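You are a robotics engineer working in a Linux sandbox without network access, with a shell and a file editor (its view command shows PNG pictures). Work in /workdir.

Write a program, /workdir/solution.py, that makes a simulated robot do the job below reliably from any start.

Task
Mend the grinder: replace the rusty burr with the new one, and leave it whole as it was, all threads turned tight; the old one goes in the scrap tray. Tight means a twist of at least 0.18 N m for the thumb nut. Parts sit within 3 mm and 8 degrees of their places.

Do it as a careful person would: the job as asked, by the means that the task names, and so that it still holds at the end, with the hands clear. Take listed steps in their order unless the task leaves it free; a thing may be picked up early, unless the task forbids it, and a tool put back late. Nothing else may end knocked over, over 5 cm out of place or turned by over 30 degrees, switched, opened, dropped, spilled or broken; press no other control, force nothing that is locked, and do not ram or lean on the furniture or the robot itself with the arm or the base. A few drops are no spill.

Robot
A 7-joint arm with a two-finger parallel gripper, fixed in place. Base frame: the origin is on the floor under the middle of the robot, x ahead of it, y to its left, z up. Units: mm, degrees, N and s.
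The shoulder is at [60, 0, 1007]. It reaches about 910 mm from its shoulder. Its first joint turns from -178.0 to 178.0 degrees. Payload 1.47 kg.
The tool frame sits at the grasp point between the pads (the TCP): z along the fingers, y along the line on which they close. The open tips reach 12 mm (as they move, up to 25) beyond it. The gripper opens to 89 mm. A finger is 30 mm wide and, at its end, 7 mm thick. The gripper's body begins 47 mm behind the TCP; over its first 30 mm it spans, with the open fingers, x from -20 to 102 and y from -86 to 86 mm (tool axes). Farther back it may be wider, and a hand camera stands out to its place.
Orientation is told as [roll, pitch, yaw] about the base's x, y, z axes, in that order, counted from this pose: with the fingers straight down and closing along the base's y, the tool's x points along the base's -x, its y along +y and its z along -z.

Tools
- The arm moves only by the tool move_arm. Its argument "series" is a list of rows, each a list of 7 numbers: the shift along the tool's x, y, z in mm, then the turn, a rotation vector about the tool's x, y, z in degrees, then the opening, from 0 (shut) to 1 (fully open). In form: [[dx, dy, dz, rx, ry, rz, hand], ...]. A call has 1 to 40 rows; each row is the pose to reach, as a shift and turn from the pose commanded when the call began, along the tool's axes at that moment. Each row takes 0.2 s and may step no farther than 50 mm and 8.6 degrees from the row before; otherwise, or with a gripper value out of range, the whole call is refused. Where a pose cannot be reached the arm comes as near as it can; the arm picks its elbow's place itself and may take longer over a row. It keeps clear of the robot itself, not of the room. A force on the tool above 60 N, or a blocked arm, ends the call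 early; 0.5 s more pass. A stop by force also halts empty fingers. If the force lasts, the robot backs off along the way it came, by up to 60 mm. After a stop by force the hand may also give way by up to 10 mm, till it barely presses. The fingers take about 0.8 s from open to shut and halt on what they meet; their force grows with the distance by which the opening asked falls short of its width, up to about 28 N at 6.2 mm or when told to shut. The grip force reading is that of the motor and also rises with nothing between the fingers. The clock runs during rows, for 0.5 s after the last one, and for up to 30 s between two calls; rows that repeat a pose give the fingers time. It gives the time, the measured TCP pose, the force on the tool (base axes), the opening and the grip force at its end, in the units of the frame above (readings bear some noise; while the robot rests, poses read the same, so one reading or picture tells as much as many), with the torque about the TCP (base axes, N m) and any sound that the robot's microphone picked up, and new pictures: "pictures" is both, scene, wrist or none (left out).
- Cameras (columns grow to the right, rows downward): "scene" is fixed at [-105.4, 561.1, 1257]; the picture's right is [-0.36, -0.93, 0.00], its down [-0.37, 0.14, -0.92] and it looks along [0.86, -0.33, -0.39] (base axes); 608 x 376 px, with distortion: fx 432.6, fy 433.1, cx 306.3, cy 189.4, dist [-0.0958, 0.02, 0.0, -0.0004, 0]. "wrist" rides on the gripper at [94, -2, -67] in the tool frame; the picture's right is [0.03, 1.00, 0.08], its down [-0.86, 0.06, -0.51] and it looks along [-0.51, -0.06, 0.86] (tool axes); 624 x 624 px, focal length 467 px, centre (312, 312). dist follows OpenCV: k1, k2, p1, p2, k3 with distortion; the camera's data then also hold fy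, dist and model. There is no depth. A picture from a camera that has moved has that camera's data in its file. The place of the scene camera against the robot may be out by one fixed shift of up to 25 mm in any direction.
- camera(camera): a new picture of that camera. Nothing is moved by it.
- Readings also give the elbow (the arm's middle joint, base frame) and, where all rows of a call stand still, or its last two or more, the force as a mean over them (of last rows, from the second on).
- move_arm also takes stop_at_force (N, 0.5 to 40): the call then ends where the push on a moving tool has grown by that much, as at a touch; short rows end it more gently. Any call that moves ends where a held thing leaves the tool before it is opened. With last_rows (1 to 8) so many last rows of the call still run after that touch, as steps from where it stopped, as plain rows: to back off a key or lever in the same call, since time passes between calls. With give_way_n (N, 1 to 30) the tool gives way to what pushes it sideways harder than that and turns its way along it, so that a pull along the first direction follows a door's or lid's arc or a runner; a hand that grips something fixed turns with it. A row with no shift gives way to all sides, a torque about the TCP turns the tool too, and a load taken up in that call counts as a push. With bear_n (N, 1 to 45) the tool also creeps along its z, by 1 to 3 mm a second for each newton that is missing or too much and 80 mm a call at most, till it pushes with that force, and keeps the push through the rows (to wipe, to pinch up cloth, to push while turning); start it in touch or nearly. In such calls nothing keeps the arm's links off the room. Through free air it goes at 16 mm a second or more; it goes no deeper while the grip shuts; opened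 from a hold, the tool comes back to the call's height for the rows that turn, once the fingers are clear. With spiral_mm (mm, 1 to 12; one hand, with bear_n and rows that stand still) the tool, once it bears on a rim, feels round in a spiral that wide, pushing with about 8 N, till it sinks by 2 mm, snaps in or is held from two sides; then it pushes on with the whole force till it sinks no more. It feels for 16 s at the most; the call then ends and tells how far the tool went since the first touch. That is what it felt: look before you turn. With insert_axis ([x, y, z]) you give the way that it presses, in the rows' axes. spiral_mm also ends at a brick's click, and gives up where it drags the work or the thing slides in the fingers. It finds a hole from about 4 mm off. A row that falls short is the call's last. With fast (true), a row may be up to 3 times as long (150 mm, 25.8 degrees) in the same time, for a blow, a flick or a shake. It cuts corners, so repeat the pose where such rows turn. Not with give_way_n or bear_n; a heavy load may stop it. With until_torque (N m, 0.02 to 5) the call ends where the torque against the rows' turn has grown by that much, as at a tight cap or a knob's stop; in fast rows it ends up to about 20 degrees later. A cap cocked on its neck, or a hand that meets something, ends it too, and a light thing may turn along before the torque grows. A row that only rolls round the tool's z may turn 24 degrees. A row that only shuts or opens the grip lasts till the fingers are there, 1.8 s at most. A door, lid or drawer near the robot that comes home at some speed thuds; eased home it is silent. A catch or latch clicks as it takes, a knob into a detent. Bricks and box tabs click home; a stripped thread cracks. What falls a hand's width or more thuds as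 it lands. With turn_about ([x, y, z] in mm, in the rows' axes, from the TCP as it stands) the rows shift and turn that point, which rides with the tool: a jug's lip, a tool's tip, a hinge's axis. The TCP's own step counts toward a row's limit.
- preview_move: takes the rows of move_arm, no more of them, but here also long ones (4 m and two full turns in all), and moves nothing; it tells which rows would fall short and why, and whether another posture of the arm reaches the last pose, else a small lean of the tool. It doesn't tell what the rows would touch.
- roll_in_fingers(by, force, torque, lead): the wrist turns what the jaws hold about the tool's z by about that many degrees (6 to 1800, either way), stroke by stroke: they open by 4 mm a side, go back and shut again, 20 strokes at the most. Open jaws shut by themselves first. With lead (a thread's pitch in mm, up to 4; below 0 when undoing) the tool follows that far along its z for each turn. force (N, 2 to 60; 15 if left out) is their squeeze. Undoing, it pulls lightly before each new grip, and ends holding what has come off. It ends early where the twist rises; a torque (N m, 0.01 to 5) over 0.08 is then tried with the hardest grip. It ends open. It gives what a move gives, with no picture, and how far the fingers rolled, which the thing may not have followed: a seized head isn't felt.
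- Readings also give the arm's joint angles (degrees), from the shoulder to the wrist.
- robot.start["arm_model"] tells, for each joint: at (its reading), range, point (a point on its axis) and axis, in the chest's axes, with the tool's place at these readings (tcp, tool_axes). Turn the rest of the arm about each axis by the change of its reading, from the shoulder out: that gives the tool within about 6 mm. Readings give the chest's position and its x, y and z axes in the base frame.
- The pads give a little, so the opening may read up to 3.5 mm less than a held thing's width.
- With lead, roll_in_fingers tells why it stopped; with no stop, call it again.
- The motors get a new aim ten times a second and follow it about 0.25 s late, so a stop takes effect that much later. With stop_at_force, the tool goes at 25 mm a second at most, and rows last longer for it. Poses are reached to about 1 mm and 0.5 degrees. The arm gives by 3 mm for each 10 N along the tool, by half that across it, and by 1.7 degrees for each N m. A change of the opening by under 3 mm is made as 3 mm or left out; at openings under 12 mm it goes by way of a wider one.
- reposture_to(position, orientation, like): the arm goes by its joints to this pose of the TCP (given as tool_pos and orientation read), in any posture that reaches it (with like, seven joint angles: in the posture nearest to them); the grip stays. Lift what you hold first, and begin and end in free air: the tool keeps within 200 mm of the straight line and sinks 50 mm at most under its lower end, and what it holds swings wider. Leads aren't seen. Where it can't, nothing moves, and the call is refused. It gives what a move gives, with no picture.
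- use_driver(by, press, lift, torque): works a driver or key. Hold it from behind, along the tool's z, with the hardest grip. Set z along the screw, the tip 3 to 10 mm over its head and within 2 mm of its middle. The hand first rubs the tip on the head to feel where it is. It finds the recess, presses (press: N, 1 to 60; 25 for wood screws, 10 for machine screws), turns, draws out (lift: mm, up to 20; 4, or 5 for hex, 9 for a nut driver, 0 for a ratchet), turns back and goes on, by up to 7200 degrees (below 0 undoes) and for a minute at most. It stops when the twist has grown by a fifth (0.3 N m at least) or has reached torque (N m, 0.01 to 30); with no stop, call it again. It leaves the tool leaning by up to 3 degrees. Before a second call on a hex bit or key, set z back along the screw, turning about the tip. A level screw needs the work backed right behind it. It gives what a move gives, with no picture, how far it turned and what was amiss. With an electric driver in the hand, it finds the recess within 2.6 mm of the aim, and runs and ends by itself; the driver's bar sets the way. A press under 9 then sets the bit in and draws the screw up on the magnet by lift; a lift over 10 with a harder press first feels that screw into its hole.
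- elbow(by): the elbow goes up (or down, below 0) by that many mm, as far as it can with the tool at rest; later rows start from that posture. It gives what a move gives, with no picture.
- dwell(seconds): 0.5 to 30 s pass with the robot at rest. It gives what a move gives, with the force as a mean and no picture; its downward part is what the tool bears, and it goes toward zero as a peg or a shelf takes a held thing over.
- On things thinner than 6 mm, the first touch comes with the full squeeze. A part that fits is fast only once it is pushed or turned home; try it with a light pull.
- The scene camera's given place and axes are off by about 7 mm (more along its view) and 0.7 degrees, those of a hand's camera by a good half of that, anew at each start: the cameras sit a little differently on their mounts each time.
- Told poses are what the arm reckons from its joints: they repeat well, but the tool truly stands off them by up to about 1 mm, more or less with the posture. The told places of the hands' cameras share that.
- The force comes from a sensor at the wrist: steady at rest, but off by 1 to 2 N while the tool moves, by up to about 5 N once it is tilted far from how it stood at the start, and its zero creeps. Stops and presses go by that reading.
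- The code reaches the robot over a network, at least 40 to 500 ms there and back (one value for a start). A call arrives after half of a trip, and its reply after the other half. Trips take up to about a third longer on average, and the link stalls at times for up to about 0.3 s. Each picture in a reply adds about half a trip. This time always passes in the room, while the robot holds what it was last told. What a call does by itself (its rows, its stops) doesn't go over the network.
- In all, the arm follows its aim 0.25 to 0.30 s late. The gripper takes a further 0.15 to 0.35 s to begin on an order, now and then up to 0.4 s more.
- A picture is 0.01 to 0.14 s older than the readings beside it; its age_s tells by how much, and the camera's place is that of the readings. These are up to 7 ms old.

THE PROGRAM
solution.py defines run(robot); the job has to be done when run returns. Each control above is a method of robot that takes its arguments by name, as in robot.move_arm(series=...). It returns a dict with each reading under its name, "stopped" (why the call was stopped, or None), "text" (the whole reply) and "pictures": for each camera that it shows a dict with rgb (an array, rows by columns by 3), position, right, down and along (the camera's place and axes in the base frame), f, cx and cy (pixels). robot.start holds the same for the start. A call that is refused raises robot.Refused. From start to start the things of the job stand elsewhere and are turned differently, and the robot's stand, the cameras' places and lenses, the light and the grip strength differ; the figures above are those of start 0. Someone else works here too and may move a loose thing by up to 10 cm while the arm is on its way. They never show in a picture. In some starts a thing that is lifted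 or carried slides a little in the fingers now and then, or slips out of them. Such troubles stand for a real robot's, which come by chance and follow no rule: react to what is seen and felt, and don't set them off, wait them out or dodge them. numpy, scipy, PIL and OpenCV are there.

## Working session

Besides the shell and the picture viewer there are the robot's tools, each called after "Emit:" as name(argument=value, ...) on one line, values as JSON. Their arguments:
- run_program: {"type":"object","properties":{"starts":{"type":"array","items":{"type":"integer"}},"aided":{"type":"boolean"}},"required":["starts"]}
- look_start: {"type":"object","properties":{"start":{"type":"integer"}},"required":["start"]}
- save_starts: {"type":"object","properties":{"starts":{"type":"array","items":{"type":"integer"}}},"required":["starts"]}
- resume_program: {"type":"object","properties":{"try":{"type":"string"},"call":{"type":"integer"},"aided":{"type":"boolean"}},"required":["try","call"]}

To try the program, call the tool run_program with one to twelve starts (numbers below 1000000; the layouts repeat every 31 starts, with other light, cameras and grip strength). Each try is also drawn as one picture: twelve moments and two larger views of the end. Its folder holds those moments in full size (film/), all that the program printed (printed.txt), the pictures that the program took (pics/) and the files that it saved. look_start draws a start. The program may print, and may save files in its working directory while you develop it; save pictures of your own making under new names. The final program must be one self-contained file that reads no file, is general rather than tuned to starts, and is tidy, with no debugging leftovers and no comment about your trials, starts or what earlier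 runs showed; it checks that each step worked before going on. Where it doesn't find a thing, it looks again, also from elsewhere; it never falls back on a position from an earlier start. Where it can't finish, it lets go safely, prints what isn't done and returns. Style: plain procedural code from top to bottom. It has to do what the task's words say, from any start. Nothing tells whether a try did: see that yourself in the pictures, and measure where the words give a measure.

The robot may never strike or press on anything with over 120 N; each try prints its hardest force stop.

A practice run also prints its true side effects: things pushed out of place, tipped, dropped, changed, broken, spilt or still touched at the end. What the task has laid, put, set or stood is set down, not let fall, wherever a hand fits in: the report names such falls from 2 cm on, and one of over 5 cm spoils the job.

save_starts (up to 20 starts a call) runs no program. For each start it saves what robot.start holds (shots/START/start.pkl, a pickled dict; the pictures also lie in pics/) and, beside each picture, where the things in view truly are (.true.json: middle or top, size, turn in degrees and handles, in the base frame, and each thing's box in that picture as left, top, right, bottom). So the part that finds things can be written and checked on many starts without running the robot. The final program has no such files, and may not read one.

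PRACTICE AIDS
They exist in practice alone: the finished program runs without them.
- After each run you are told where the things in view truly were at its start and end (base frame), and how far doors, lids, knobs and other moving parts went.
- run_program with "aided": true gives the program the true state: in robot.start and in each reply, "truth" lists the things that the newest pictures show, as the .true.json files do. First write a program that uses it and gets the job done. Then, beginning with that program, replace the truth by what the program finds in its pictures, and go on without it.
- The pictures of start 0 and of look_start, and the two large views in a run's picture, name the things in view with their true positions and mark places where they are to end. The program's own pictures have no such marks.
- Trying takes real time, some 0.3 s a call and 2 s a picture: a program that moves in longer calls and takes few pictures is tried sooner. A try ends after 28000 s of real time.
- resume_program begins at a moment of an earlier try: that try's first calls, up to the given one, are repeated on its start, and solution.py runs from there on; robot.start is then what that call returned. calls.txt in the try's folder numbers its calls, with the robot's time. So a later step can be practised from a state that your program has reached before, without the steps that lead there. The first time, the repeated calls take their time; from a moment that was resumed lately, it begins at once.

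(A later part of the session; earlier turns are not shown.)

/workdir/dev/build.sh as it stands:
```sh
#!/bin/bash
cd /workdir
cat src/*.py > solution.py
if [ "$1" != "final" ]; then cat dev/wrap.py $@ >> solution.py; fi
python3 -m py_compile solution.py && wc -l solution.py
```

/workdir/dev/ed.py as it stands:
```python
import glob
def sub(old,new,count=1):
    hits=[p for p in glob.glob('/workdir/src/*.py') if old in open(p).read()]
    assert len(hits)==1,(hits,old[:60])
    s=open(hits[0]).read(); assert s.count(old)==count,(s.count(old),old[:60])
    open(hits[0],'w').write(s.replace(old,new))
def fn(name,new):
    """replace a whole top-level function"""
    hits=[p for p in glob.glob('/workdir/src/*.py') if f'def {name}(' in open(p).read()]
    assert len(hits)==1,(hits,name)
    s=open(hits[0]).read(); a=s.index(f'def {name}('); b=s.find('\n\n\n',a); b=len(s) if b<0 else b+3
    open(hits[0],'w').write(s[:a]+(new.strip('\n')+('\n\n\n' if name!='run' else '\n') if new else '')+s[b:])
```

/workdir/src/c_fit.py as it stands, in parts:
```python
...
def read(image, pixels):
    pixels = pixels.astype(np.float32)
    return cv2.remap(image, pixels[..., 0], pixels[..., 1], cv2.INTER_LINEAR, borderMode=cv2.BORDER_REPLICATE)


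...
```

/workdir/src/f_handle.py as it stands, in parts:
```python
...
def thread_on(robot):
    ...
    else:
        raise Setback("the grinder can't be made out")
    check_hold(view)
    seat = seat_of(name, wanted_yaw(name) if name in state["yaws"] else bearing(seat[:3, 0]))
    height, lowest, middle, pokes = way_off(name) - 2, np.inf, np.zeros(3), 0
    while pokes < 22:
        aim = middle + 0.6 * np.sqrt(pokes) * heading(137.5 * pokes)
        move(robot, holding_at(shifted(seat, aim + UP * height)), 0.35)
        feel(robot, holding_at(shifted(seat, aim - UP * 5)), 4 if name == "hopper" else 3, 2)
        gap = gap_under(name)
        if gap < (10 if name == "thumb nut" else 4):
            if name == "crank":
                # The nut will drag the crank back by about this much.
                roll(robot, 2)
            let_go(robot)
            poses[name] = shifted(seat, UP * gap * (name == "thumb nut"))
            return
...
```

```bash
cd /workdir && grep -v "track grinder True\|track thumb nut True" runs/023_start5/log.txt | cut -c1-170 | head -70
```

```text
226   437  > transfer crank shaft
228   440    track crank False q0.05 (547.2 407.7 747.6 y-139.6 t0.0) TRUE [546.0, 411.0] z742.0 y-134.0 t87
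228   440    spot crank True (588.1 427.4 759.6 y-133.9 t87.2) TRUE [546.0, 411.0] z742.0 y-134.0 t87
230   443    track crank True q0.86 (587.4 426.6 762.7 y-134.1 t87.8) TRUE [546.0, 411.0] z742.0 y-134.0 t87
233   451    feel False tool-target [ 0.3  1.1 -0.1] F [0.2, -0.3, 0.0]
234   453    feel False tool-target [-0.1 -1.   0. ] F [-0.3, -0.2, -0.1]
235   454    > free_the_hand
237   457    > search crank
239   462      spot crank True (562.1 477.7 761.9 y-153.7 t84.8) TRUE [517.0, 477.0] z742.0 y-154.0 t87
241   466      spot crank True (562.6 477.8 761.7 y-153.1 t87.3) TRUE [517.0, 477.0] z742.0 y-154.0 t87
243   469    track crank True q0.83 (561.5 477.1 767.7 y-153.7 t89.5) TRUE [517.0, 477.0] z742.0 y-154.0 t87
249   482    feel False tool-target [ 0.1 -0.1 -0.1] F [-0.2, -0.1, 0.1]
250   483    feel False tool-target [-0.1 -0.3  0.3] F [-0.3, -0.2, 0.1]
251   485    grasp crank w 24.4 q0.83 hold [ 26.  -79.7  11.9] [-14.7  88.4 -14.5] TRUE [515.0, 476.0] z742.0 y-152.0 t87
252   487    feel False tool-target [ 0.1  0.4 -0.2] F [0.1, -0.4, -0.6]
252   487    > stand_up
255   499      feel True tool-target [-0.2  1.5 18.2] F [0.1, -0.7, 0.5]
257   502    > free_the_hand
259   505    > search crank
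261   508      spot crank True (328.2 377.1 762.6 y-36.6 t86.9) TRUE [350.0, 337.0] z742.0 y-37.0 t87
263   512      spot crank True (327.7 377.0 761.5 y-36.4 t86.4) TRUE [350.0, 337.0] z742.0 y-37.0 t87
265   515    track crank True q0.80 (327.7 376.7 763.6 y-36.2 t87.5) TRUE [350.0, 337.0] z742.0 y-37.0 t87
270   524    feel False tool-target [-0.  -0.2  0.2] F [-0.3, 0.0, -0.1]
271   526    feel False tool-target [1.  0.1 0.3] F [-0.5, -0.1, 0.1]
272   528    grasp crank w 24.0 q0.80 hold [ 16.1 -80.6  43. ] [-0.  29.5 -0. ] TRUE [350.0, 336.0] z742.0 y-36.0 t87
273   529    feel False tool-target [-0.6  0.3 -0.1] F [-0.3, -0.1, -1.1]
273   529    > stand_up
278   546      feel True tool-target [-0.1 -0.9 19.7] F [0.1, -0.5, 0.3]
280   548    > free_the_hand
282   551    > search crank
284   554      spot crank True (329.2 365.8 747.6 y-40.5 t0.0) TRUE [361.0, 339.0] z745.0 y-41.0 t0
286   557      spot crank True (329.1 365.3 747.6 y-40.4 t0.0) TRUE [361.0, 339.0] z745.0 y-41.0 t0
288   561    track crank True q0.86 (329.2 365.8 747.6 y-40.4 t0.0) TRUE [361.0, 339.0] z745.0 y-41.0 t0
294   573    feel False tool-target [ 0.4  0.3 -0.6] F [-0.4, -0.2, -0.1]
295   575    feel False tool-target [ 0.1 -0.1  0.3] F [0.1, -0.1, 0.3]
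297   577    grasp crank w 16.8 q0.91 hold [ 0.1  0.  28.2] [-0.1 -0.1  0. ] TRUE [361.0, 338.0] z745.0 y-40.0 t0
298   579    feel False tool-target [-0.6 -0.2 -0.2] F [-0.2, -0.3, -0.7]
298   579    > thread_on
301   586      check_hold q0.87 hold [ 0.1  0.  28.2] [-0.1 -0.1  0. ] (446.2 570.5 920.4 y-132.3 t0.3) TRUE [417.0, 539.0] z914.0 y-133.0 t3
305   594      feel True tool-target [0.2 0.3 5.8] F [0.3, -0.5, 0.9]
310   599    track crank True q0.62 (446.5 569.6 882.8 y-133.0 t3.8) TRUE [417.0, 538.0] z876.0 y-133.0 t5
310   599  > transfer thumb nut shaft
318   612    feel False tool-target [0.3 0.6 0.4] F [0.1, 0.2, 0.2]
319   614    feel False tool-target [-0.2 -0.6  0.3] F [0.1, -0.4, 0.1]
321   616    grasp thumb nut w 22.8 q0.96 hold [ 0.7  0.  30.4] [-0.1 -0.1  0. ] TRUE [270.0, 556.0] z745.0 y46.0 t0
322   618    feel False tool-target [-0.4  0.5 -1.2] F [0.2, -0.2, -0.4]
322   618    > thread_on
325   623      check_hold q0.78 hold [ 0.7  0.  30.4] [-0.1 -0.1  0. ] (446.7 568.5 919.5 y-91.5 t0.1) TRUE [447.0, 568.0] z919.0 y33.0 t0
329   629      feel True tool-target [ 0.  -0.3 10.5] F [0.0, 0.1, 0.6]
333   634  > tighten
337   641    feel False tool-target [ 0.1  0.4 -0. ] F [-0.1, -0.4, 0.1]
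338   642    feel False tool-target [-0.2  0.2  0.1] F [0.1, -0.2, 0.0]
454   851  > last_look
456   854    track hopper True q0.89 (447.0 570.3 821.5 y44.8 t0.0) TRUE [447.0, 570.0] z821.0 y-135.0 t0
457   855    track crank True q0.59 (446.6 570.3 883.6 y-137.7 t0.6) TRUE [415.0, 542.0] z882.0 y-138.0 t0
458   856  > free_the_hand
462   862  END {'grinder': '(446.5 570.3 747.6 y46.9 t0.0)', 'thumb nut': '(446.5 569.6 891.9 y-92.4 t0.0)', 'crank': '(446.6 570.3 883.6 y-137.7 t0.6)', 'hopper': '(446.
```

```bash
cd /workdir && grep -H "left the tool" runs/0*/moves.txt | cut -c1-60; for f in $(grep -l "left the tool" runs/021*/moves.txt runs/01[4-6]*/moves.txt); do echo $f; grep -B3 "left the tool" $f | dev/c 170; done; cat runs/021*/printed.txt | sort | uniq -c
```

```text
runs/014_start13/moves.txt: 40   220 move_arm 18 {} [380.8, 
runs/021_start1/moves.txt:258   508 move_arm 5 {'stop_at_for
runs/021_start13/moves.txt:148   264 move_arm 33 {'stop_at_f
runs/021_start5/moves.txt:236   434 move_arm 7 {} [547.4, 40
runs/021_start1/moves.txt
255   503 4 {'sf': 3} [297.9,399.5,774.5] [-0.2,0.3,-122.6] F [0.3,-0.6,0.1] T [0.07,0.02,0.0] w 29.7 J [64,18,-5,130,3,32,0] 
256   504 2  [298.3,399.2,774.6] [0.3,0.3,-122.6] F [0.4,-0.8,0.1] T [0.13,0.01,0.0] w 18.9 J [64,18,-5,130,2,32,0] 
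257   506 1 pic [298.3,399.2,774.6] [0.3,0.3,-122.7] F [0.4,-1.0,0.1] T [0.13,0.0,0.0] w 18.9 J [64,18,-5,130,2,32,0] 
258   508 5 {'sf': 8} [298.5,399.3,787.1] [0.3,0.3,-122.6] F [0.3,-0.6,0.0] T [0.09,0.01,-0.01] w 0.0 J [64,16,-5,130,2,34,0] stopped in row 5: the held thing left the to
runs/021_start13/moves.txt
145   257 8 {'sf': 3} [449.7,567.9,846.5] [0.1,45.2,-124.3] F [-0.5,0.5,0.6] T [-0.03,-0.04,-0.07] w 46.0 J [56,35,-3,112,-11,-13,11] stopped in row 7: the force on the t
146   259 2  [449.4,567.1,847.4] [0.0,45.3,-124.8] F [0.0,0.2,2.4] T [-0.01,0.04,-0.03] w 36.1 J [57,35,-4,112,-11,-13,11] 
147   260 1 pic [449.4,567.0,847.4] [0.0,45.3,-124.9] F [-0.7,0.6,2.7] T [-0.06,-0.07,-0.05] w 36.1 J [57,35,-4,112,-11,-13,11] 
148   264 33 {'sf': 8} [450.2,567.3,897.2] [0.0,44.9,-124.8] F [0.6,1.8,0.1] T [0.01,-0.04,-0.03] w 9.9 J [55,29,-1,113,-11,-6,11] stopped in row 18: the held thing left 
runs/021_start5/moves.txt
233   430 2  [547.2,407.9,774.4] [0.0,-0.3,-139.5] F [0.3,-0.4,-0.1] T [0.07,0.06,-0.01] w 16.8 J [24,48,22,83,-20,54,11] 
234   431 1 pic [547.2,407.9,774.4] [0.0,-0.3,-139.5] F [0.2,-0.2,-0.1] T [0.03,0.04,0.0] w 16.8 J [24,48,22,83,-20,54,11] 
235   433 5 {'sf': 8} [547.3,407.5,786.7] [0.0,-0.2,-139.4] F [0.2,-0.5,-0.4] T [0.1,0.02,0.0] w 16.8 J [24,46,22,83,-20,55,10] 
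236   434 7  [547.4,407.1,890.5] [0.0,-0.3,-139.4] F [-0.1,-0.1,-0.3] T [0.02,-0.01,0.0] w 0.0 J [23,39,24,78,-16,67,8] stopped in row 5: the held thing left the tool; th
runs/014_start13/moves.txt
 37   214 roll_in_fingers 0 {'by': -1080,'force': 20,'lead': -1.0,'torque': 0.6} [455.0,574.8,934.4] [0.2,-0.3,35.2] F [-0.3,0.2,-0.4] T [-0.03,-0.05,0.0] w 25.1 J [51,57
 38   215 4 {'sf': 8} [454.7,575.2,945.2] [0.2,-0.3,35.2] F [-0.3,0.5,-0.5] T [-0.06,-0.05,0.0] w 25.1 J [52,59,14,31,-12,90,-157] 
 39   216 1  [454.0,575.4,950.6] [0.3,-1.6,35.3] F [-0.2,0.2,-0.3] T [-0.04,-0.03,0.0] w 25.1 J [51,55,14,38,-12,86,-156] 
 40   220 18  [380.8,434.5,950.2] [0.3,0.5,-54.0] F [-0.5,0.1,0.1] T [-0.02,-0.06,0.0] w 0.0 J [49,14,5,103,-1,63,-72] stopped in row 15: the held thing left the tool; th
      1 Giving up: the crank is nowhere to be seen.
      1 The thumb nut is tightened to 0.25 N m.
     10 The thumb nut is tightened to 0.3 N m.
      2 Trying again: the arm fell short of a pose.
      1 Trying again: the crank can't be made out.
      7 Trying again: the crank catches on its way up.
      2 Trying again: the crank slipped out of the fingers.
      1 Trying again: the fingers missed the crank.
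      1 Trying again: the fingers missed the new burr.
      1 Trying again: the new burr does not go down the shaft.
      1 Trying again: the rusty burr slipped out of the fingers.
```

```bash
cd /workdir && tail -22 runs/014_start13/log.txt | cut -c1-170; cat runs/014_start13/printed.txt | tail -5; grep -n "does not go down" -B30 runs/021_*/log.txt | cut -c1-150 | head -50
```

```text
221   520      spot rusty burr False  TRUE [464.0, 586.0] z819.0 y2.0 t0
223   523      spot rusty burr True (544.0 397.1 739.5 y-25.0 t0.0) TRUE [464.0, 586.0] z819.0 y2.0 t0
225   527      spot rusty burr False  TRUE [464.0, 586.0] z819.0 y2.0 t0
227   530      spot rusty burr True (532.8 392.8 739.5 y30.6 t0.0) TRUE [464.0, 586.0] z819.0 y2.0 t0
229   533      spot rusty burr False  TRUE [464.0, 586.0] z819.0 y2.0 t0
231   538      spot rusty burr True (466.6 590.6 843.9 y165.4 t179.5) TRUE [464.0, 586.0] z819.0 y2.0 t0
233   541      spot rusty burr True (463.9 586.5 844.0 y13.3 t179.9) TRUE [464.0, 586.0] z819.0 y2.0 t0
235   545    track tray True q0.90 (627.5 218.7 739.5 y134.8 t0.0) TRUE [626.0, 219.0] z739.0 y-45.0 t0
237   549    track rusty burr True q0.92 (463.8 586.8 843.4 y24.7 t175.3) TRUE [464.0, 586.0] z819.0 y2.0 t0
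242   554    feel False tool-target [ 0.  -0.5  0.1] F [-0.8, 0.3, 0.1]
243   557    feel False tool-target [-0.3  0.6 -0.2] F [-0.7, 0.1, 0.0]
244   559    > free_the_hand
247   562    > search rusty burr
249   565      spot rusty burr True (539.1 393.0 739.5 y-19.5 t0.0) TRUE [465.0, 588.0] z819.0 y3.0 t0
251   568      spot rusty burr False  TRUE [465.0, 588.0] z819.0 y3.0 t0
253   572      spot rusty burr True (459.8 590.7 843.9 y157.8 t179.4) TRUE [465.0, 588.0] z819.0 y3.0 t0
255   575      spot rusty burr True (464.7 588.2 843.9 y-158.5 t180.0) TRUE [465.0, 588.0] z819.0 y3.0 t0
257   579    track tray True q0.86 (626.6 219.2 739.5 y134.6 t0.0) TRUE [626.0, 219.0] z739.0 y-45.0 t0
259   583    track rusty burr True q0.88 (464.9 588.4 843.1 y-149.5 t172.8) TRUE [465.0, 588.0] z819.0 y3.0 t0
264   588    feel False tool-target [-0.3  0.5  0.4] F [-0.6, 0.3, 0.2]
265   591    feel False tool-target [ 0.  -0.7 -0.2] F [-0.6, 0.4, 0.2]
266   592  END {'grinder': '(457.8 577.2 739.5 y6.0 t0.0)', 'thumb nut': '(393.7 448.4 739.5 y-22.5 t0.0)', 'crank': '(472.9 348.7 739.5 y40.1 t0.0)', 'hopper': '(265.0 5
Trying again: the fingers missed the rusty burr.
Trying again: the fingers missed the rusty burr.
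Trying again: the fingers missed the rusty burr.
Trying again: the fingers missed the rusty burr.
Giving up: the rusty burr could not be brought to the tray.
runs/021_start9/log.txt-95-204   382    feel False tool-target [-0.   0.4  1. ] F [-0.4, 0.3, 1.5]
runs/021_start9/log.txt-96-206   385    grasp new burr w 35.5 q0.79 hold [-11.9  -1.   25.8] [  0.1 -44.9  -0. ] TRUE [361.0, 676.0] z733.0 y66.0 t0
runs/021_start9/log.txt-97-207   387    feel False tool-target [-1.1  0.2 -2.1] F [0.2, 0.6, -2.1]
runs/021_start9/log.txt-98-207   387    > thread_on
runs/021_start9/log.txt-99-210   395      track grinder True q0.90 (601.6 388.1 734.2 y32.4 t0.0) TRUE [599.0, 387.0] z733.0 y-58.0 t0
runs/021_start9/log.txt-100-210   395      check_hold q0.69 hold [-13.9  -1.   27.7] [  2.5 -42.4  -1. ] (602.0 387.8 909.5 y-78.3 t2.8) TRUE [603.0, 
runs/021_start9/log.txt-101-214   403      feel True tool-target [ 0.3  0.1 72.2] F [-1.9, 0.6, -1.8]
runs/021_start9/log.txt-102-219   413      feel True tool-target [ 0.2  0.3 53.6] F [-2.2, 1.2, -1.9]
runs/021_start9/log.txt-103-224   419      feel True tool-target [ 0.  -0.1 49.1] F [1.4, 1.4, -2.1]
runs/021_start9/log.txt-104-229   424      feel True tool-target [ 0.1 -0.3 48.4] F [1.0, -0.3, -1.9]
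runs/021_start9/log.txt-105-234   429      feel True tool-target [-0.4  0.4 50.6] F [-0.9, -0.1, -1.5]
runs/021_start9/log.txt-106-239   434      feel True tool-target [-0.2 -0.4 52.1] F [-2.6, -2.6, -1.3]
runs/021_start9/log.txt-107-245   441      feel True tool-target [ 0.8  0.4 51.4] F [1.6, 0.3, -2.7]
runs/021_start9/log.txt-108-250   447      feel True tool-target [-0.6  0.1 53.6] F [-4.2, 1.3, -2.4]
runs/021_start9/log.txt-109-255   452      feel True tool-target [ 0.7 -1.1 53.9] F [-1.3, -1.4, -1.7]
runs/021_start9/log.txt-110-261   458      feel True tool-target [ 0.1  0.8 54.9] F [1.5, 0.4, -2.5]
runs/021_start9/log.txt-111-266   464      feel True tool-target [-1.2 -0.5 53.5] F [-4.2, -1.5, -0.8]
runs/021_start9/log.txt-112-272   470      feel True tool-target [ 1.2 -0.5 52.7] F [0.7, -2.0, -2.2]
runs/021_start9/log.txt-113-277   475      feel True tool-target [-0.4  1.1 51.9] F [-3.3, 1.8, -2.3]
runs/021_start9/log.txt-114-282   480      feel True tool-target [ 0.  -1.9 51.8] F [-3.2, -0.8, -1.5]
runs/021_start9/log.txt-115-287   485      feel True tool-target [-0.7 -0.7 49.1] F [2.3, 2.1, -3.2]
runs/021_start9/log.txt-116-292   491      feel True tool-target [-0.5  0.4 49.2] F [-2.8, -0.9, -1.3]
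runs/021_start9/log.txt-117-297   496      feel True tool-target [-0.1 -0.7 49.7] F [-1.3, -1.3, -1.2]
runs/021_start9/log.txt-118-302   501      feel True tool-target [-0.2  1.3 49.7] F [-1.7, 0.4, -1.3]
runs/021_start9/log.txt-119-308   507      feel True tool-target [-0.1  0.9 49.3] F [-5.0, -1.7, -0.7]
runs/021_start9/log.txt-120-314   513      feel True tool-target [-1.1 -0.9 49.2] F [2.1, 2.8, -2.1]
runs/021_start9/log.txt-121-319   519      feel True tool-target [ 0.6 -0.2 50.3] F [-2.3, 0.1, -1.6]
runs/021_start9/log.txt-122-324   525      feel True tool-target [ 1.  -0.3 51.7] F [-1.7, -0.7, -1.7]
runs/021_start9/log.txt-123-329   530      feel True tool-target [ 0.7 -1.4 52.7] F [-1.7, 0.1, -1.6]
runs/021_start9/log.txt-124-334   534      feel True tool-target [ 0.   0.7 53.7] F [-5.4, -4.1, -1.2]
runs/021_start9/log.txt:125:337   537      SETBACK the new burr does not go down the shaft
```

```bash
cd /workdir && cat > /tmp/e.py <<'E'
exec(open('/workdir/dev/ed.py').read())
sub('4 if name == "hopper" else 3, 2)','3 + (name == "hopper") + 0.2 * pokes, 2)')
E
python3 /tmp/e.py; dev/build.sh; cp -r src /tmp/src_024
```

```text
1328 solution.py
```

Emit:
run_program(starts=[10,11,12,14,15,16,17,18,19,20,21,23], aided=true)

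```text
start 10: the program ran to its end; ended at 832 s after 401 calls; force stops 0; side effects: none; picture: runs/024_start10/film.png
truly, at the start (base frame, mm): coffee grinder middle [582.0, 356.0, 833.0], turned -114.0 degrees; new burr middle [380.0, 427.0, 760.0], turned 72.0 degrees; hopper middle [586.0, 354.0, 861.0], turned -114.0 degrees; crank middle [568.0, 313.0, 916.0], turned -114.0 degrees; thumb nut middle [586.0, 354.0, 918.0], turned -114.0 degrees; mill scrap top [668.0, 107.0, 750.0], turned -45.0 degrees
truly, at the end (base frame, mm): coffee grinder middle [581.0, 356.0, 833.0], turned -113.0 degrees; new burr middle [585.0, 355.0, 841.0], turned 80.0 degrees; hopper middle [585.0, 355.0, 861.0], turned -113.0 degrees; crank middle [565.0, 314.0, 916.0], turned -116.0 degrees; thumb nut middle [585.0, 355.0, 917.0], turned 95.0 degrees; rusty burr middle [669.0, 107.0, 764.0], turned -135.0 degrees; mill scrap top [668.0, 107.0, 750.0], turned -45.0 degrees; scrap tray middle [668.0, 107.0, 759.0], turned -45.0 degrees
The thumb nut is tightened to 0.3 N m.
The grinder is mended.

start 11: the program ran to its end; ended at 810 s after 399 calls; force stops 0; side effects: none; picture: runs/024_start11/film.png
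truly, at the start (base frame, mm): coffee grinder middle [427.0, 342.0, 818.0], turned -49.0 degrees; new burr middle [309.0, 497.0, 748.0], turned -46.0 degrees; hopper middle [430.0, 344.0, 845.0], turned -49.0 degrees; crank middle [458.0, 312.0, 897.0], turned -49.0 degrees; thumb nut middle [430.0, 344.0, 898.0], turned -49.0 degrees; rusty burr middle [430.0, 344.0, 825.0], turned -49.0 degrees; mill scrap top [661.0, 98.0, 739.0], turned -36.0 degrees
truly, at the end (base frame, mm): coffee grinder middle [427.0, 341.0, 818.0], turned -49.0 degrees; new burr middle [430.0, 344.0, 825.0], turned -126.0 degrees; hopper middle [431.0, 344.0, 845.0], turned -49.0 degrees; crank middle [457.0, 310.0, 897.0], turned -51.0 degrees; thumb nut middle [430.0, 344.0, 898.0], turned -87.0 degrees; rusty burr middle [660.0, 95.0, 752.0], turned -143.0 degrees; mill scrap top [661.0, 98.0, 739.0], turned -36.0 degrees; leaflet middle [748.0, 564.0, 866.0], turned -30.0 degrees
The thumb nut is tightened to 0.3 N m.
The grinder is mended.

start 12: the program ran to its end; ended at 705 s after 388 calls; force stops 0; side effects: none; picture: runs/024_start12/film.png
truly, at the start (base frame, mm): coffee grinder middle [553.0, 329.0, 832.0], turned 13.0 degrees; new burr middle [374.0, 423.0, 760.0], turned 100.0 degrees; hopper middle [552.0, 333.0, 860.0], turned 13.0 degrees; crank middle [595.0, 343.0, 913.0], turned 13.0 degrees; thumb nut middle [552.0, 333.0, 915.0], turned 13.0 degrees; rusty burr middle [552.0, 333.0, 840.0], turned 13.0 degrees; mill scrap top [729.0, 44.0, 751.0], turned -36.0 degrees
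truly, at the end (base frame, mm): coffee grinder middle [552.0, 329.0, 832.0], turned 13.0 degrees; new burr middle [550.0, 332.0, 840.0], turned 25.0 degrees; hopper middle [551.0, 332.0, 860.0], turned 13.0 degrees; crank middle [595.0, 340.0, 913.0], turned 9.0 degrees; thumb nut middle [551.0, 333.0, 915.0], turned 160.0 degrees; rusty burr middle [729.0, 45.0, 764.0], turned -17.0 degrees; mill scrap top [729.0, 44.0, 751.0], turned -36.0 degrees
Trying again: the fingers missed the new burr.
The thumb nut is tightened to 0.3 N m.
The grinder is mended.

start 14: the program ran to its end; ended at 923 s after 447 calls; force stops 0; side effects: none; picture: runs/024_start14/film.png
truly, at the start (base frame, mm): coffee grinder middle [501.0, 431.0, 825.0], turned 14.0 degrees; new burr middle [284.0, 476.0, 752.0], turned 81.0 degrees; hopper middle [500.0, 435.0, 852.0], turned 14.0 degrees; crank middle [543.0, 446.0, 906.0], turned 14.0 degrees; thumb nut middle [500.0, 435.0, 908.0], turned 14.0 degrees; rusty burr middle [500.0, 435.0, 832.0], turned 14.0 degrees; mill scrap top [776.0, 167.0, 743.0], turned -30.0 degrees
truly, at the end (base frame, mm): coffee grinder middle [501.0, 432.0, 825.0], turned 14.0 degrees; new burr middle [500.0, 436.0, 832.0], turned 90.0 degrees; hopper middle [501.0, 436.0, 852.0], turned 16.0 degrees; crank middle [544.0, 445.0, 906.0], turned 12.0 degrees; thumb nut middle [500.0, 436.0, 908.0], turned -101.0 degrees; rusty burr middle [769.0, 172.0, 756.0], turned -20.0 degrees; mill scrap top [776.0, 167.0, 743.0], turned -30.0 degrees
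The thumb nut is tightened to 0.3 N m.
The grinder is mended.

start 15: the program ran to its end; ended at 697 s after 403 calls; force stops 0; side effects: none; picture: runs/024_start15/film.png
truly, at the start (base frame, mm): coffee grinder middle [526.0, 397.0, 820.0], turned -38.0 degrees; new burr middle [433.0, 315.0, 753.0], turned -179.0 degrees; hopper middle [528.0, 400.0, 845.0], turned -38.0 degrees; crank middle [561.0, 375.0, 896.0], turned -38.0 degrees; thumb nut middle [528.0, 400.0, 897.0], turned -38.0 degrees; rusty burr middle [528.0, 400.0, 827.0], turned -38.0 degrees
truly, at the end (base frame, mm): coffee grinder middle [527.0, 397.0, 820.0], turned -38.0 degrees; new burr middle [529.0, 401.0, 827.0], turned -119.0 degrees; hopper middle [529.0, 401.0, 845.0], turned -38.0 degrees; crank middle [560.0, 373.0, 895.0], turned -41.0 degrees; thumb nut middle [529.0, 400.0, 897.0], turned -140.0 degrees; rusty burr middle [787.0, 116.0, 756.0], turned -68.0 degrees
The thumb nut is tightened to 0.3 N m.
The grinder is mended.

start 16: the program ran to its end; ended at 740 s after 436 calls; force stops 0; side effects: none; picture: runs/024_start16/film.png
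truly, at the start (base frame, mm): coffee grinder middle [597.0, 418.0, 829.0], turned -22.0 degrees; new burr middle [343.0, 451.0, 762.0], turned -123.0 degrees; hopper middle [599.0, 421.0, 855.0], turned -22.0 degrees; crank middle [638.0, 405.0, 902.0], turned -22.0 degrees; thumb nut middle [599.0, 421.0, 908.0], turned 180.0 degrees; mill scrap top [710.0, 116.0, 754.0], turned -52.0 degrees
truly, at the end (base frame, mm): coffee grinder middle [617.0, 432.0, 829.0], turned -8.0 degrees; hopper middle [617.0, 436.0, 855.0], turned -12.0 degrees; crank middle [657.0, 426.0, 905.0], turned -13.0 degrees; thumb nut middle [617.0, 436.0, 906.0], turned -51.0 degrees; rusty burr middle [706.0, 113.0, 766.0], turned -51.0 degrees; mill scrap top [710.0, 116.0, 754.0], turned -52.0 degrees
Trying again: the grinder has shifted.
The thumb nut is tightened to 0.3 N m.
The grinder is mended.

start 17: the program ran to its end; ended at 605 s after 346 calls; force stops 0; side effects: none; picture: runs/024_start17/film.png
truly, at the start (base frame, mm): coffee grinder middle [518.0, 350.0, 811.0], turned -47.0 degrees; new burr middle [250.0, 440.0, 744.0], turned 142.0 degrees; hopper middle [521.0, 352.0, 836.0], turned -47.0 degrees; crank middle [550.0, 321.0, 884.0], turned -47.0 degrees; thumb nut middle [521.0, 352.0, 889.0], turned 133.0 degrees; rusty burr middle [521.0, 352.0, 818.0], turned -47.0 degrees; mill scrap top [623.0, 134.0, 735.0], turned -41.0 degrees
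truly, at the end (base frame, mm): coffee grinder middle [518.0, 349.0, 811.0], turned -47.0 degrees; new burr middle [521.0, 352.0, 818.0], turned 177.0 degrees; hopper middle [521.0, 352.0, 836.0], turned -46.0 degrees; crank middle [547.0, 320.0, 886.0], turned -50.0 degrees; thumb nut middle [521.0, 351.0, 887.0], turned -91.0 degrees; rusty burr middle [625.0, 135.0, 747.0], turned -71.0 degrees; mill scrap top [623.0, 134.0, 735.0], turned -41.0 degrees; scrap tray middle [623.0, 134.0, 743.0], turned -41.0 degrees; leaflet middle [697.0, 562.0, 854.0], turned -50.0 degrees
The thumb nut is tightened to 0.3 N m.
The grinder is mended.

start 18: the program ran to its end; ended at 742 s after 409 calls; force stops 0; side effects: none; picture: runs/024_start18/film.png
truly, at the start (base frame, mm): coffee grinder middle [433.0, 417.0, 834.0], turned -1.0 degrees; new burr middle [219.0, 449.0, 760.0], turned -92.0 degrees; hopper middle [433.0, 421.0, 862.0], turned -1.0 degrees; crank middle [480.0, 421.0, 915.0], turned -1.0 degrees; thumb nut middle [433.0, 421.0, 920.0], turned -160.0 degrees; rusty burr middle [433.0, 421.0, 842.0], turned -1.0 degrees; mill scrap top [612.0, 170.0, 751.0], turned -33.0 degrees
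truly, at the end (base frame, mm): coffee grinder middle [434.0, 418.0, 834.0], turned -1.0 degrees; new burr middle [434.0, 421.0, 842.0], turned -57.0 degrees; hopper middle [434.0, 421.0, 862.0], turned -3.0 degrees; crank middle [479.0, 419.0, 917.0], turned -3.0 degrees; thumb nut middle [434.0, 422.0, 919.0], turned -128.0 degrees; rusty burr middle [611.0, 166.0, 764.0], turned -32.0 degrees; mill scrap top [612.0, 170.0, 751.0], turned -33.0 degrees; leaflet middle [729.0, 556.0, 876.0], turned -41.0 degrees; scrap tray middle [612.0, 170.0, 759.0], turned -33.0 degrees
The thumb nut is tightened to 0.3 N m.
The grinder is mended.

start 19: the program ran to its end; ended at 1113 s after 647 calls; force stops 0; side effects: none; picture: runs/024_start19/film.png
truly, at the start (base frame, mm): coffee grinder middle [472.0, 396.0, 828.0], turned -40.0 degrees; new burr middle [321.0, 427.0, 758.0], turned -35.0 degrees; hopper middle [475.0, 399.0, 855.0], turned -40.0 degrees; crank middle [509.0, 371.0, 905.0], turned -40.0 degrees; thumb nut middle [475.0, 399.0, 909.0], turned -3.0 degrees; rusty burr middle [475.0, 399.0, 836.0], turned -40.0 degrees; mill scrap top [672.0, 83.0, 749.0], turned -43.0 degrees
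truly, at the end (base frame, mm): coffee grinder middle [471.0, 396.0, 828.0], turned -40.0 degrees; new burr middle [474.0, 399.0, 836.0], turned 8.0 degrees; hopper middle [474.0, 399.0, 855.0], turned -40.0 degrees; crank middle [505.0, 370.0, 907.0], turned -43.0 degrees; thumb nut middle [474.0, 399.0, 908.0], turned -105.0 degrees; rusty burr middle [669.0, 88.0, 762.0], turned -66.0 degrees; mill scrap top [672.0, 83.0, 749.0], turned -43.0 degrees
Trying again: the hopper slipped out of the fingers.
Trying again: the rusty burr slipped out of the fingers.
Trying again: the arm fell short of a pose.
Trying again: the new burr slipped out of the fingers.
Trying again: the crank does not go down the shaft.
Trying again: the crank slipped out of the fingers.
The thumb nut is tightened to 0.3 N m.
The grinder is mended.

start 20: the program ran to its end; ended at 825 s after 456 calls; force stops 0; side effects: none; picture: runs/024_start20/film.png
truly, at the start (base frame, mm): coffee grinder middle [615.0, 209.0, 816.0], turned 5.0 degrees; new burr middle [420.0, 470.0, 750.0], turned 130.0 degrees; hopper middle [615.0, 213.0, 842.0], turned 5.0 degrees; crank middle [656.0, 216.0, 891.0], turned 5.0 degrees; thumb nut middle [615.0, 213.0, 893.0], turned 128.0 degrees; rusty burr middle [615.0, 213.0, 824.0], turned 5.0 degrees; mill scrap top [775.0, -2.0, 742.0], turned -49.0 degrees
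truly, at the end (base frame, mm): coffee grinder middle [613.0, 207.0, 816.0], turned 5.0 degrees; new burr middle [612.0, 211.0, 824.0], turned 98.0 degrees; hopper middle [613.0, 211.0, 842.0], turned 5.0 degrees; crank middle [653.0, 212.0, 891.0], turned 1.0 degrees; thumb nut middle [612.0, 211.0, 893.0], turned -38.0 degrees; rusty burr middle [776.0, -2.0, 754.0], turned -12.0 degrees; mill scrap top [775.0, -2.0, 742.0], turned -49.0 degrees; scrap tray middle [775.0, -2.0, 750.0], turned -49.0 degrees
Trying again: the hopper slipped out of the fingers.
The thumb nut is tightened to 0.3 N m.
The grinder is mended.

start 21: the program ran to its end; ended at 811 s after 445 calls; force stops 0; side effects: none; picture: runs/024_start21/film.png
truly, at the start (base frame, mm): coffee grinder middle [490.0, 451.0, 824.0], turned -6.0 degrees; new burr middle [307.0, 623.0, 753.0], turned 73.0 degrees; hopper middle [490.0, 455.0, 851.0], turned -6.0 degrees; crank middle [533.0, 450.0, 904.0], turned -6.0 degrees; thumb nut middle [490.0, 455.0, 905.0], turned -6.0 degrees; rusty burr middle [490.0, 455.0, 832.0], turned -6.0 degrees; mill scrap top [729.0, 228.0, 744.0], turned -24.0 degrees
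truly, at the end (base frame, mm): coffee grinder middle [490.0, 453.0, 824.0], turned -7.0 degrees; new burr middle [491.0, 458.0, 832.0], turned 20.0 degrees; hopper middle [491.0, 457.0, 851.0], turned -8.0 degrees; crank middle [534.0, 450.0, 904.0], turned -10.0 degrees; thumb nut middle [491.0, 457.0, 905.0], turned 8.0 degrees; rusty burr middle [728.0, 230.0, 757.0], turned -35.0 degrees; mill scrap top [729.0, 228.0, 744.0], turned -24.0 degrees
The thumb nut is tightened to 0.25 N m.
The grinder is mended.

start 23: the program ran to its end; ended at 794 s after 422 calls; force stops 0; side effects: none; picture: runs/024_start23/film.png
truly, at the start (base frame, mm): coffee grinder middle [609.0, 333.0, 818.0], turned -113.0 degrees; new burr middle [364.0, 436.0, 744.0], turned -65.0 degrees; hopper middle [613.0, 331.0, 846.0], turned -113.0 degrees; crank middle [595.0, 289.0, 901.0], turned -113.0 degrees; thumb nut middle [613.0, 331.0, 903.0], turned 20.0 degrees; rusty burr middle [613.0, 331.0, 826.0], turned -113.0 degrees; mill scrap top [769.0, 55.0, 735.0], turned -54.0 degrees
truly, at the end (base frame, mm): coffee grinder middle [608.0, 334.0, 818.0], turned -113.0 degrees; hopper middle [612.0, 333.0, 846.0], turned -114.0 degrees; crank middle [594.0, 290.0, 901.0], turned -114.0 degrees; thumb nut middle [612.0, 332.0, 903.0], turned -48.0 degrees; rusty burr middle [767.0, 57.0, 748.0], turned -139.0 degrees; mill scrap top [769.0, 55.0, 735.0], turned -54.0 degrees
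The thumb nut is tightened to 0.3 N m.
The grinder is mended.
```

```bash
cd /workdir && grep -n "track grinder False" -B8 -A10 runs/024_start16/log.txt | cut -c1-150 | head -60
```

```text
142-338   597    track grinder True q0.93 (597.8 423.4 749.6 y-22.3 t0.0) TRUE [598.0, 418.0] z750.0 y-22.0 t0
143-338   597    track thumb nut True q0.93 (597.7 423.3 894.0 y-5.9 t0.0) TRUE [599.0, 422.0] z895.0 y163.0 t0
144-348   611    track grinder True q0.84 (597.4 424.0 749.6 y-22.4 t0.0) TRUE [598.0, 418.0] z750.0 y-22.0 t0
145-348   611    track thumb nut True q1.00 (597.3 423.9 893.3 y-4.9 t0.0) TRUE [599.0, 422.0] z895.0 y-21.0 t0
146-358   625    track grinder True q0.83 (597.4 423.9 749.6 y-22.3 t0.0) TRUE [598.0, 418.0] z750.0 y-22.0 t0
147-358   625    track thumb nut True q0.96 (597.4 424.0 893.2 y-2.1 t0.0) TRUE [599.0, 422.0] z894.0 y-34.0 t0
148-369   641    track grinder True q0.89 (597.3 424.1 749.6 y-22.3 t0.0) TRUE [598.0, 418.0] z750.0 y-22.0 t0
149-369   641    track thumb nut True q0.97 (597.3 424.3 893.4 y-0.7 t0.0) TRUE [599.0, 422.0] z894.0 y-45.0 t0
150:378   658    track grinder False q0.06 (597.3 424.1 749.6 y-22.3 t0.0) TRUE [608.0, 436.0] z750.0 y-10.0 t7
151-378   658    spot grinder True (608.7 441.8 749.6 y-9.7 t0.0) TRUE [608.0, 436.0] z750.0 y-10.0 t7
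152-378   658    > free_the_hand
153-380   662    > transfer thumb nut shaft
154:382   665      track grinder False q0.22 (608.7 441.8 749.6 y-9.7 t0.0) TRUE [617.0, 432.0] z750.0 y-8.0 t0
155-382   665      > search grinder
156-384   670        spot grinder True (616.0 438.7 749.6 y-8.3 t0.0) TRUE [617.0, 432.0] z750.0 y-8.0 t0
157-386   673        spot grinder True (615.9 438.4 749.6 y-8.4 t0.0) TRUE [617.0, 432.0] z750.0 y-8.0 t0
158-388   676    track grinder True q0.86 (615.8 438.2 749.6 y-8.4 t0.0) TRUE [617.0, 432.0] z750.0 y-8.0 t0
159-388   676    track thumb nut True q0.93 (615.8 438.3 893.8 y9.2 t0.0) TRUE [617.0, 436.0] z894.0 y-33.0 t0
160-393   683    feel False tool-target [-0.8 -0.3 -0.5] F [-0.2, -0.4, -0.6]
161-394   685    feel False tool-target [-0.8 -0.7  0.6] F [0.1, -0.2, 0.0]
162-397   688    track grinder True q0.91 (616.2 438.0 749.6 y-8.4 t0.0) TRUE [617.0, 432.0] z750.0 y-8.0 t0
163-397   688    track thumb nut True q0.97 (616.2 437.9 893.9 y9.2 t0.0) TRUE [617.0, 436.0] z894.0 y-33.0 t0
164-406   698    track grinder True q0.81 (615.5 438.3 749.6 y-8.3 t0.0) TRUE [617.0, 432.0] z750.0 y-8.0 t0
```

```bash
cd /workdir && grep -v "track grinder True\|track thumb nut True\|feel False" runs/024_start19/log.txt | cut -c1-160 | sed -n 18,125p
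```

```text
109   205      check_hold q0.95 hold [-1.1  0.  26.1] [  0.6 -10.3  -0.1] (276.9 518.8 778.2 y67.4 t3.5) TRUE [294.0, 560.0] z772.0 y68.0 t4
111   210      feel True tool-target [ 0.   0.4 13.3] F [0.3, 0.3, 0.3]
115   215    track crank True q0.85 (276.7 520.7 746.2 y67.3 t0.0) TRUE [293.0, 561.0] z746.0 y67.0 t0
115   215  > transfer hopper bench
118   220    track hopper True q0.89 (474.7 398.3 823.1 y139.8 t0.0) TRUE [475.0, 399.0] z823.0 y-40.0 t0
126   234    grasp hopper w 21.3 q0.81 hold [ 0.2  0.1 77.4] [0.  0.1 0. ] TRUE [475.0, 399.0] z823.0 y-40.0 t0
127   237    > free_the_hand
129   240    > search hopper
131   243      spot hopper True (474.3 398.5 823.9 y140.6 t0.0) TRUE [474.0, 399.0] z823.0 y-39.0 t0
133   245      spot hopper True (474.4 398.4 823.7 y140.8 t0.0) TRUE [474.0, 399.0] z823.0 y-39.0 t0
135   249    track hopper True q0.89 (474.3 398.6 823.0 y140.9 t0.0) TRUE [474.0, 399.0] z823.0 y-39.0 t0
141   260    grasp hopper w 21.3 q0.84 hold [-0.2  0.1 77.6] [-0.1 -0.2  0. ] TRUE [474.0, 399.0] z823.0 y-39.0 t0
142   267    > set_down
146   274      check_hold q0.82 hold [-0.2  0.1 77.6] [-0.1 -0.2  0. ] (572.5 237.6 777.9 y122.0 t0.4) TRUE [573.0, 238.0] z777.0 y-54.0 t0
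148   279      feel True tool-target [-0.2 -0.2 12.1] F [-0.2, 0.5, -2.0]
152   285    track hopper True q0.89 (572.2 237.8 746.2 y126.3 t0.0) TRUE [572.0, 238.0] z746.0 y-54.0 t0
152   285  > transfer rusty burr tray
155   290    track rusty burr True q1.00 (474.3 398.4 822.7 y-5.5 t0.0) TRUE [475.0, 399.0] z823.0 y-40.0 t0
159   300    feel True tool-target [0.  0.1 2.7] F [0.0, 0.1, 0.7]
161   303    grasp rusty burr w 35.6 q0.80 hold [-13.8  -0.1  28.2] [ -0.2 -45.1   0.1] TRUE [475.0, 399.0] z823.0 y-40.0 t0
163   313    > free_the_hand
165   317    > search rusty burr
167   320      spot rusty burr True (474.3 398.6 831.2 y-4.4 t0.0) TRUE [475.0, 400.0] z823.0 y-33.0 t0
169   322      spot rusty burr True (474.4 398.8 825.5 y-0.8 t0.0) TRUE [475.0, 400.0] z823.0 y-33.0 t0
171   325    track rusty burr True q0.99 (474.6 398.8 822.7 y3.9 t0.0) TRUE [475.0, 400.0] z823.0 y-33.0 t0
176   335    feel True tool-target [-0.3  0.7  2.2] F [0.0, 0.2, 1.2]
178   338    grasp rusty burr w 34.4 q0.84 hold [-13.7  -0.   27.2] [  0.1 -45.4  -0. ] TRUE [474.0, 399.0] z823.0 y-31.0 t0
183   354    track tray True q0.84 (667.4 86.9 746.2 y136.4 t0.0) TRUE [672.0, 83.0] z746.0 y-43.0 t0
183   354    > set_down
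185   358      check_hold q0.99 hold [-13.7  -0.   27.2] [  0.1 -45.4  -0. ] (668.1 86.5 780.8 y-33.8 t0.4) TRUE [669.0, 87.0] z782.0 y-66.0 t0
187   364      feel True tool-target [ 0.5  0.5 11.3] F [0.6, 0.2, 0.5]
193   375    track tray True q0.99 (672.2 82.1 746.2 y136.5 t0.0) TRUE [672.0, 83.0] z746.0 y-43.0 t0
195   378    track rusty burr True q1.00 (668.5 86.9 749.2 y-22.3 t0.0) TRUE [669.0, 88.0] z749.0 y-66.0 t0
195   378  > transfer new burr shaft
197   382    track new burr True q0.77 (321.4 426.1 746.2 y1.0 t0.0) TRUE [321.0, 427.0] z746.0 y-35.0 t0
203   394    feel True tool-target [0.4 0.  1.7] F [0.1, 0.3, 1.5]
205   397    grasp new burr w 34.4 q0.84 hold [-13.2   0.1  27.2] [  0.1 -44.9  -0. ] TRUE [321.0, 426.0] z746.0 y-35.0 t0
206   399    > thread_on
210   406      SETBACK the arm fell short of a pose
210   406    > free_the_hand
211   408      > set_down
215   416        check_hold q0.85 hold [-13.2   0.1  27.2] [  0.1 -44.9  -0. ] (422.2 586.6 778.1 y58.8 t0.5) TRUE [422.0, 587.0] z779.0 y24.0 t0
217   422        feel True tool-target [ 0.5  0.8 10.9] F [-0.2, 0.1, 0.8]
219   425    > search new burr
223   434      spot new burr True (425.4 586.8 746.2 y24.2 t0.0) TRUE [426.0, 587.0] z746.0 y24.0 t0
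225   437      spot new burr True (425.5 586.8 746.2 y-39.7 t0.0) TRUE [426.0, 587.0] z746.0 y24.0 t0
227   439    track new burr True q0.84 (425.6 586.8 746.2 y-46.8 t0.0) TRUE [426.0, 587.0] z746.0 y24.0 t0
233   450    grasp new burr w 33.9 q0.89 hold [-13.4  -0.2  27. ] [  0.  -44.9  -0. ] TRUE [426.0, 587.0] z746.0 y23.0 t0
234   452    > thread_on
235   455      SETBACK the new burr slipped out of the fingers
235   455    > free_the_hand
237   458    > search new burr
239   461      spot new burr True (404.0 533.2 746.2 y-1.4 t0.0) TRUE [405.0, 533.0] z746.0 y21.0 t0
241   464      spot new burr True (404.4 532.6 746.2 y40.0 t0.0) TRUE [405.0, 533.0] z746.0 y21.0 t0
243   466    track new burr True q0.86 (404.3 532.4 746.2 y47.6 t0.0) TRUE [405.0, 533.0] z746.0 y21.0 t0
250   478    feel True tool-target [ 0.3 -0.3  1.7] F [0.0, -0.2, 0.7]
252   481    grasp new burr w 33.9 q0.90 hold [-13.1  -0.1  27.3] [  0.1 -45.1  -0. ] TRUE [404.0, 533.0] z746.0 y21.0 t0
253   483    > thread_on
256   489      track grinder False q0.39 (474.3 398.5 746.2 y49.8 t0.0) TRUE [472.0, 396.0] z746.0 y-40.0 t0
256   489      > search grinder
260   496        spot grinder True (474.0 399.1 746.2 y49.8 t0.0) TRUE [472.0, 396.0] z746.0 y-40.0 t0
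262   500        spot grinder True (474.0 399.0 746.2 y49.8 t0.0) TRUE [472.0, 396.0] z746.0 y-40.0 t0
264   503      check_hold q0.80 hold [-13.1  -0.1  27.3] [  0.1 -45.1  -0. ] (477.4 395.5 923.3 y32.9 t0.2) TRUE [477.0, 396.0] z924.0 y7.0 t0
268   509      feel True tool-target [ 2.1 -1.8 91.6] F [-0.4, -0.4, -0.7]
276   526      feel True tool-target [-0.  -0.6 30.2] F [0.0, -0.4, -0.7]
281   531      feel True tool-target [ 0.4 -0.5 31.3] F [1.2, -2.2, -1.5]
286   537      feel True tool-target [-0.3  0.5 29.4] F [2.6, -0.4, -1.7]
291   542      feel True tool-target [-0.4 -0.7 28.7] F [0.5, -2.5, -0.9]
296   548      feel True tool-target [ 1.2 -0.2 29.1] F [0.6, -1.4, -1.4]
301   557      feel True tool-target [-0.1  0.2  4.4] F [-0.5, -0.6, 0.7]
307   567    track new burr True q0.71 (474.3 398.5 821.7 y23.5 t0.0) TRUE [475.0, 399.0] z823.0 y8.0 t0
307   567  > transfer hopper shaft
310   572    track hopper True q0.90 (572.3 237.8 746.2 y126.3 t0.0) TRUE [572.0, 238.0] z746.0 y-54.0 t0
316   582    grasp hopper w 20.7 q0.83 hold [-0.8 -0.  77.7] [0.1 0.3 0. ] TRUE [572.0, 239.0] z746.0 y-53.0 t0
317   584    > thread_on
320   589      check_hold q0.85 hold [-0.8 -0.  77.7] [0.1 0.3 0. ] (474.6 398.5 922.9 y139.6 t0.4) TRUE [475.0, 399.0] z922.0 y-41.0 t0
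325   606      feel True tool-target [-0.1 -0.4  5.4] F [-0.3, -0.4, -1.2]
329   612    track hopper True q0.86 (474.8 399.0 822.9 y140.0 t0.0) TRUE [475.0, 400.0] z823.0 y-40.0 t0
329   612  > transfer crank shaft
332   617    track crank True q0.85 (276.7 520.6 746.2 y67.3 t0.0) TRUE [293.0, 561.0] z746.0 y67.0 t0
338   627    grasp crank w 17.6 q0.91 hold [-0.  -0.1 27. ] [ 0.1 -0.   0. ] TRUE [293.0, 561.0] z746.0 y68.0 t0
339   628    > thread_on
342   636      check_hold q0.91 hold [-0.  -0.1 27. ] [ 0.1 -0.   0. ] (473.9 398.3 921.9 y-40.5 t0.4) TRUE [507.0, 370.0] z921.0 y-40.0 t1
344   642      feel True tool-target [0.5 0.1 9. ] F [0.4, 0.8, -0.1]
349   647      feel True tool-target [0.5 0.1 9.6] F [1.0, 0.3, -1.2]
354   653      feel True tool-target [ 0.3  0.9 10.9] F [0.3, 0.1, -0.5]
359   658      feel True tool-target [ 0.1  0.4 13. ] F [0.2, -0.6, 0.0]
364   663      feel True tool-target [ 0.6  0.2 13.4] F [3.4, 2.9, -2.0]
369   669      feel True tool-target [-0.3  0.2 13.3] F [-1.5, 0.5, 0.1]
375   676      feel True tool-target [ 0.8  0.1 13.3] F [1.8, -1.6, -1.5]
380   682      feel True tool-target [-0.2  1.1 14.1] F [0.6, -1.0, -1.2]
385   690      feel True tool-target [-0.6 -0.6 11.7] F [-1.4, -0.5, -1.3]
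391   696      feel True tool-target [ 0.9 -0.6 13.5] F [3.1, -0.1, -0.9]
398   704      feel True tool-target [-0.2  0.9 13.5] F [-1.1, 1.8, 0.5]
405   711      feel True tool-target [-0.1 -0.5 13.4] F [-2.9, -3.5, 0.8]
411   718      feel True tool-target [ 0.9  0.9 13.6] F [0.3, -1.3, -0.2]
416   724      feel True tool-target [-0.4  0.8 13.4] F [-1.1, 0.3, 0.2]
421   729      feel True tool-target [ 1.4 -0.1 13.7] F [-0.2, -1.0, -0.5]
426   735      feel True tool-target [ 0.6  1.1 13.3] F [0.3, 0.4, -0.2]
431   741      feel True tool-target [-0.1 -0.8 13.6] F [-5.1, -5.0, 1.2]
437   748      feel True tool-target [ 1.7 -0.  13.2] F [0.6, -1.2, -0.1]
442   754      feel True tool-target [-0.8  1.5 13.1] F [-0.9, 0.5, -0.2]
447   760      feel True tool-target [ 0.2 -1.1 13.5] F [-0.3, -0.8, -0.4]
452   766      feel True tool-target [ 1.5  1.6 13.2] F [0.4, 0.3, -0.4]
457   772      feel True tool-target [-0.9  0.1 13.3] F [-2.2, -1.3, 0.2]
459   773      SETBACK the crank does not go down the shaft
459   773    > free_the_hand
460   776      > set_down
```

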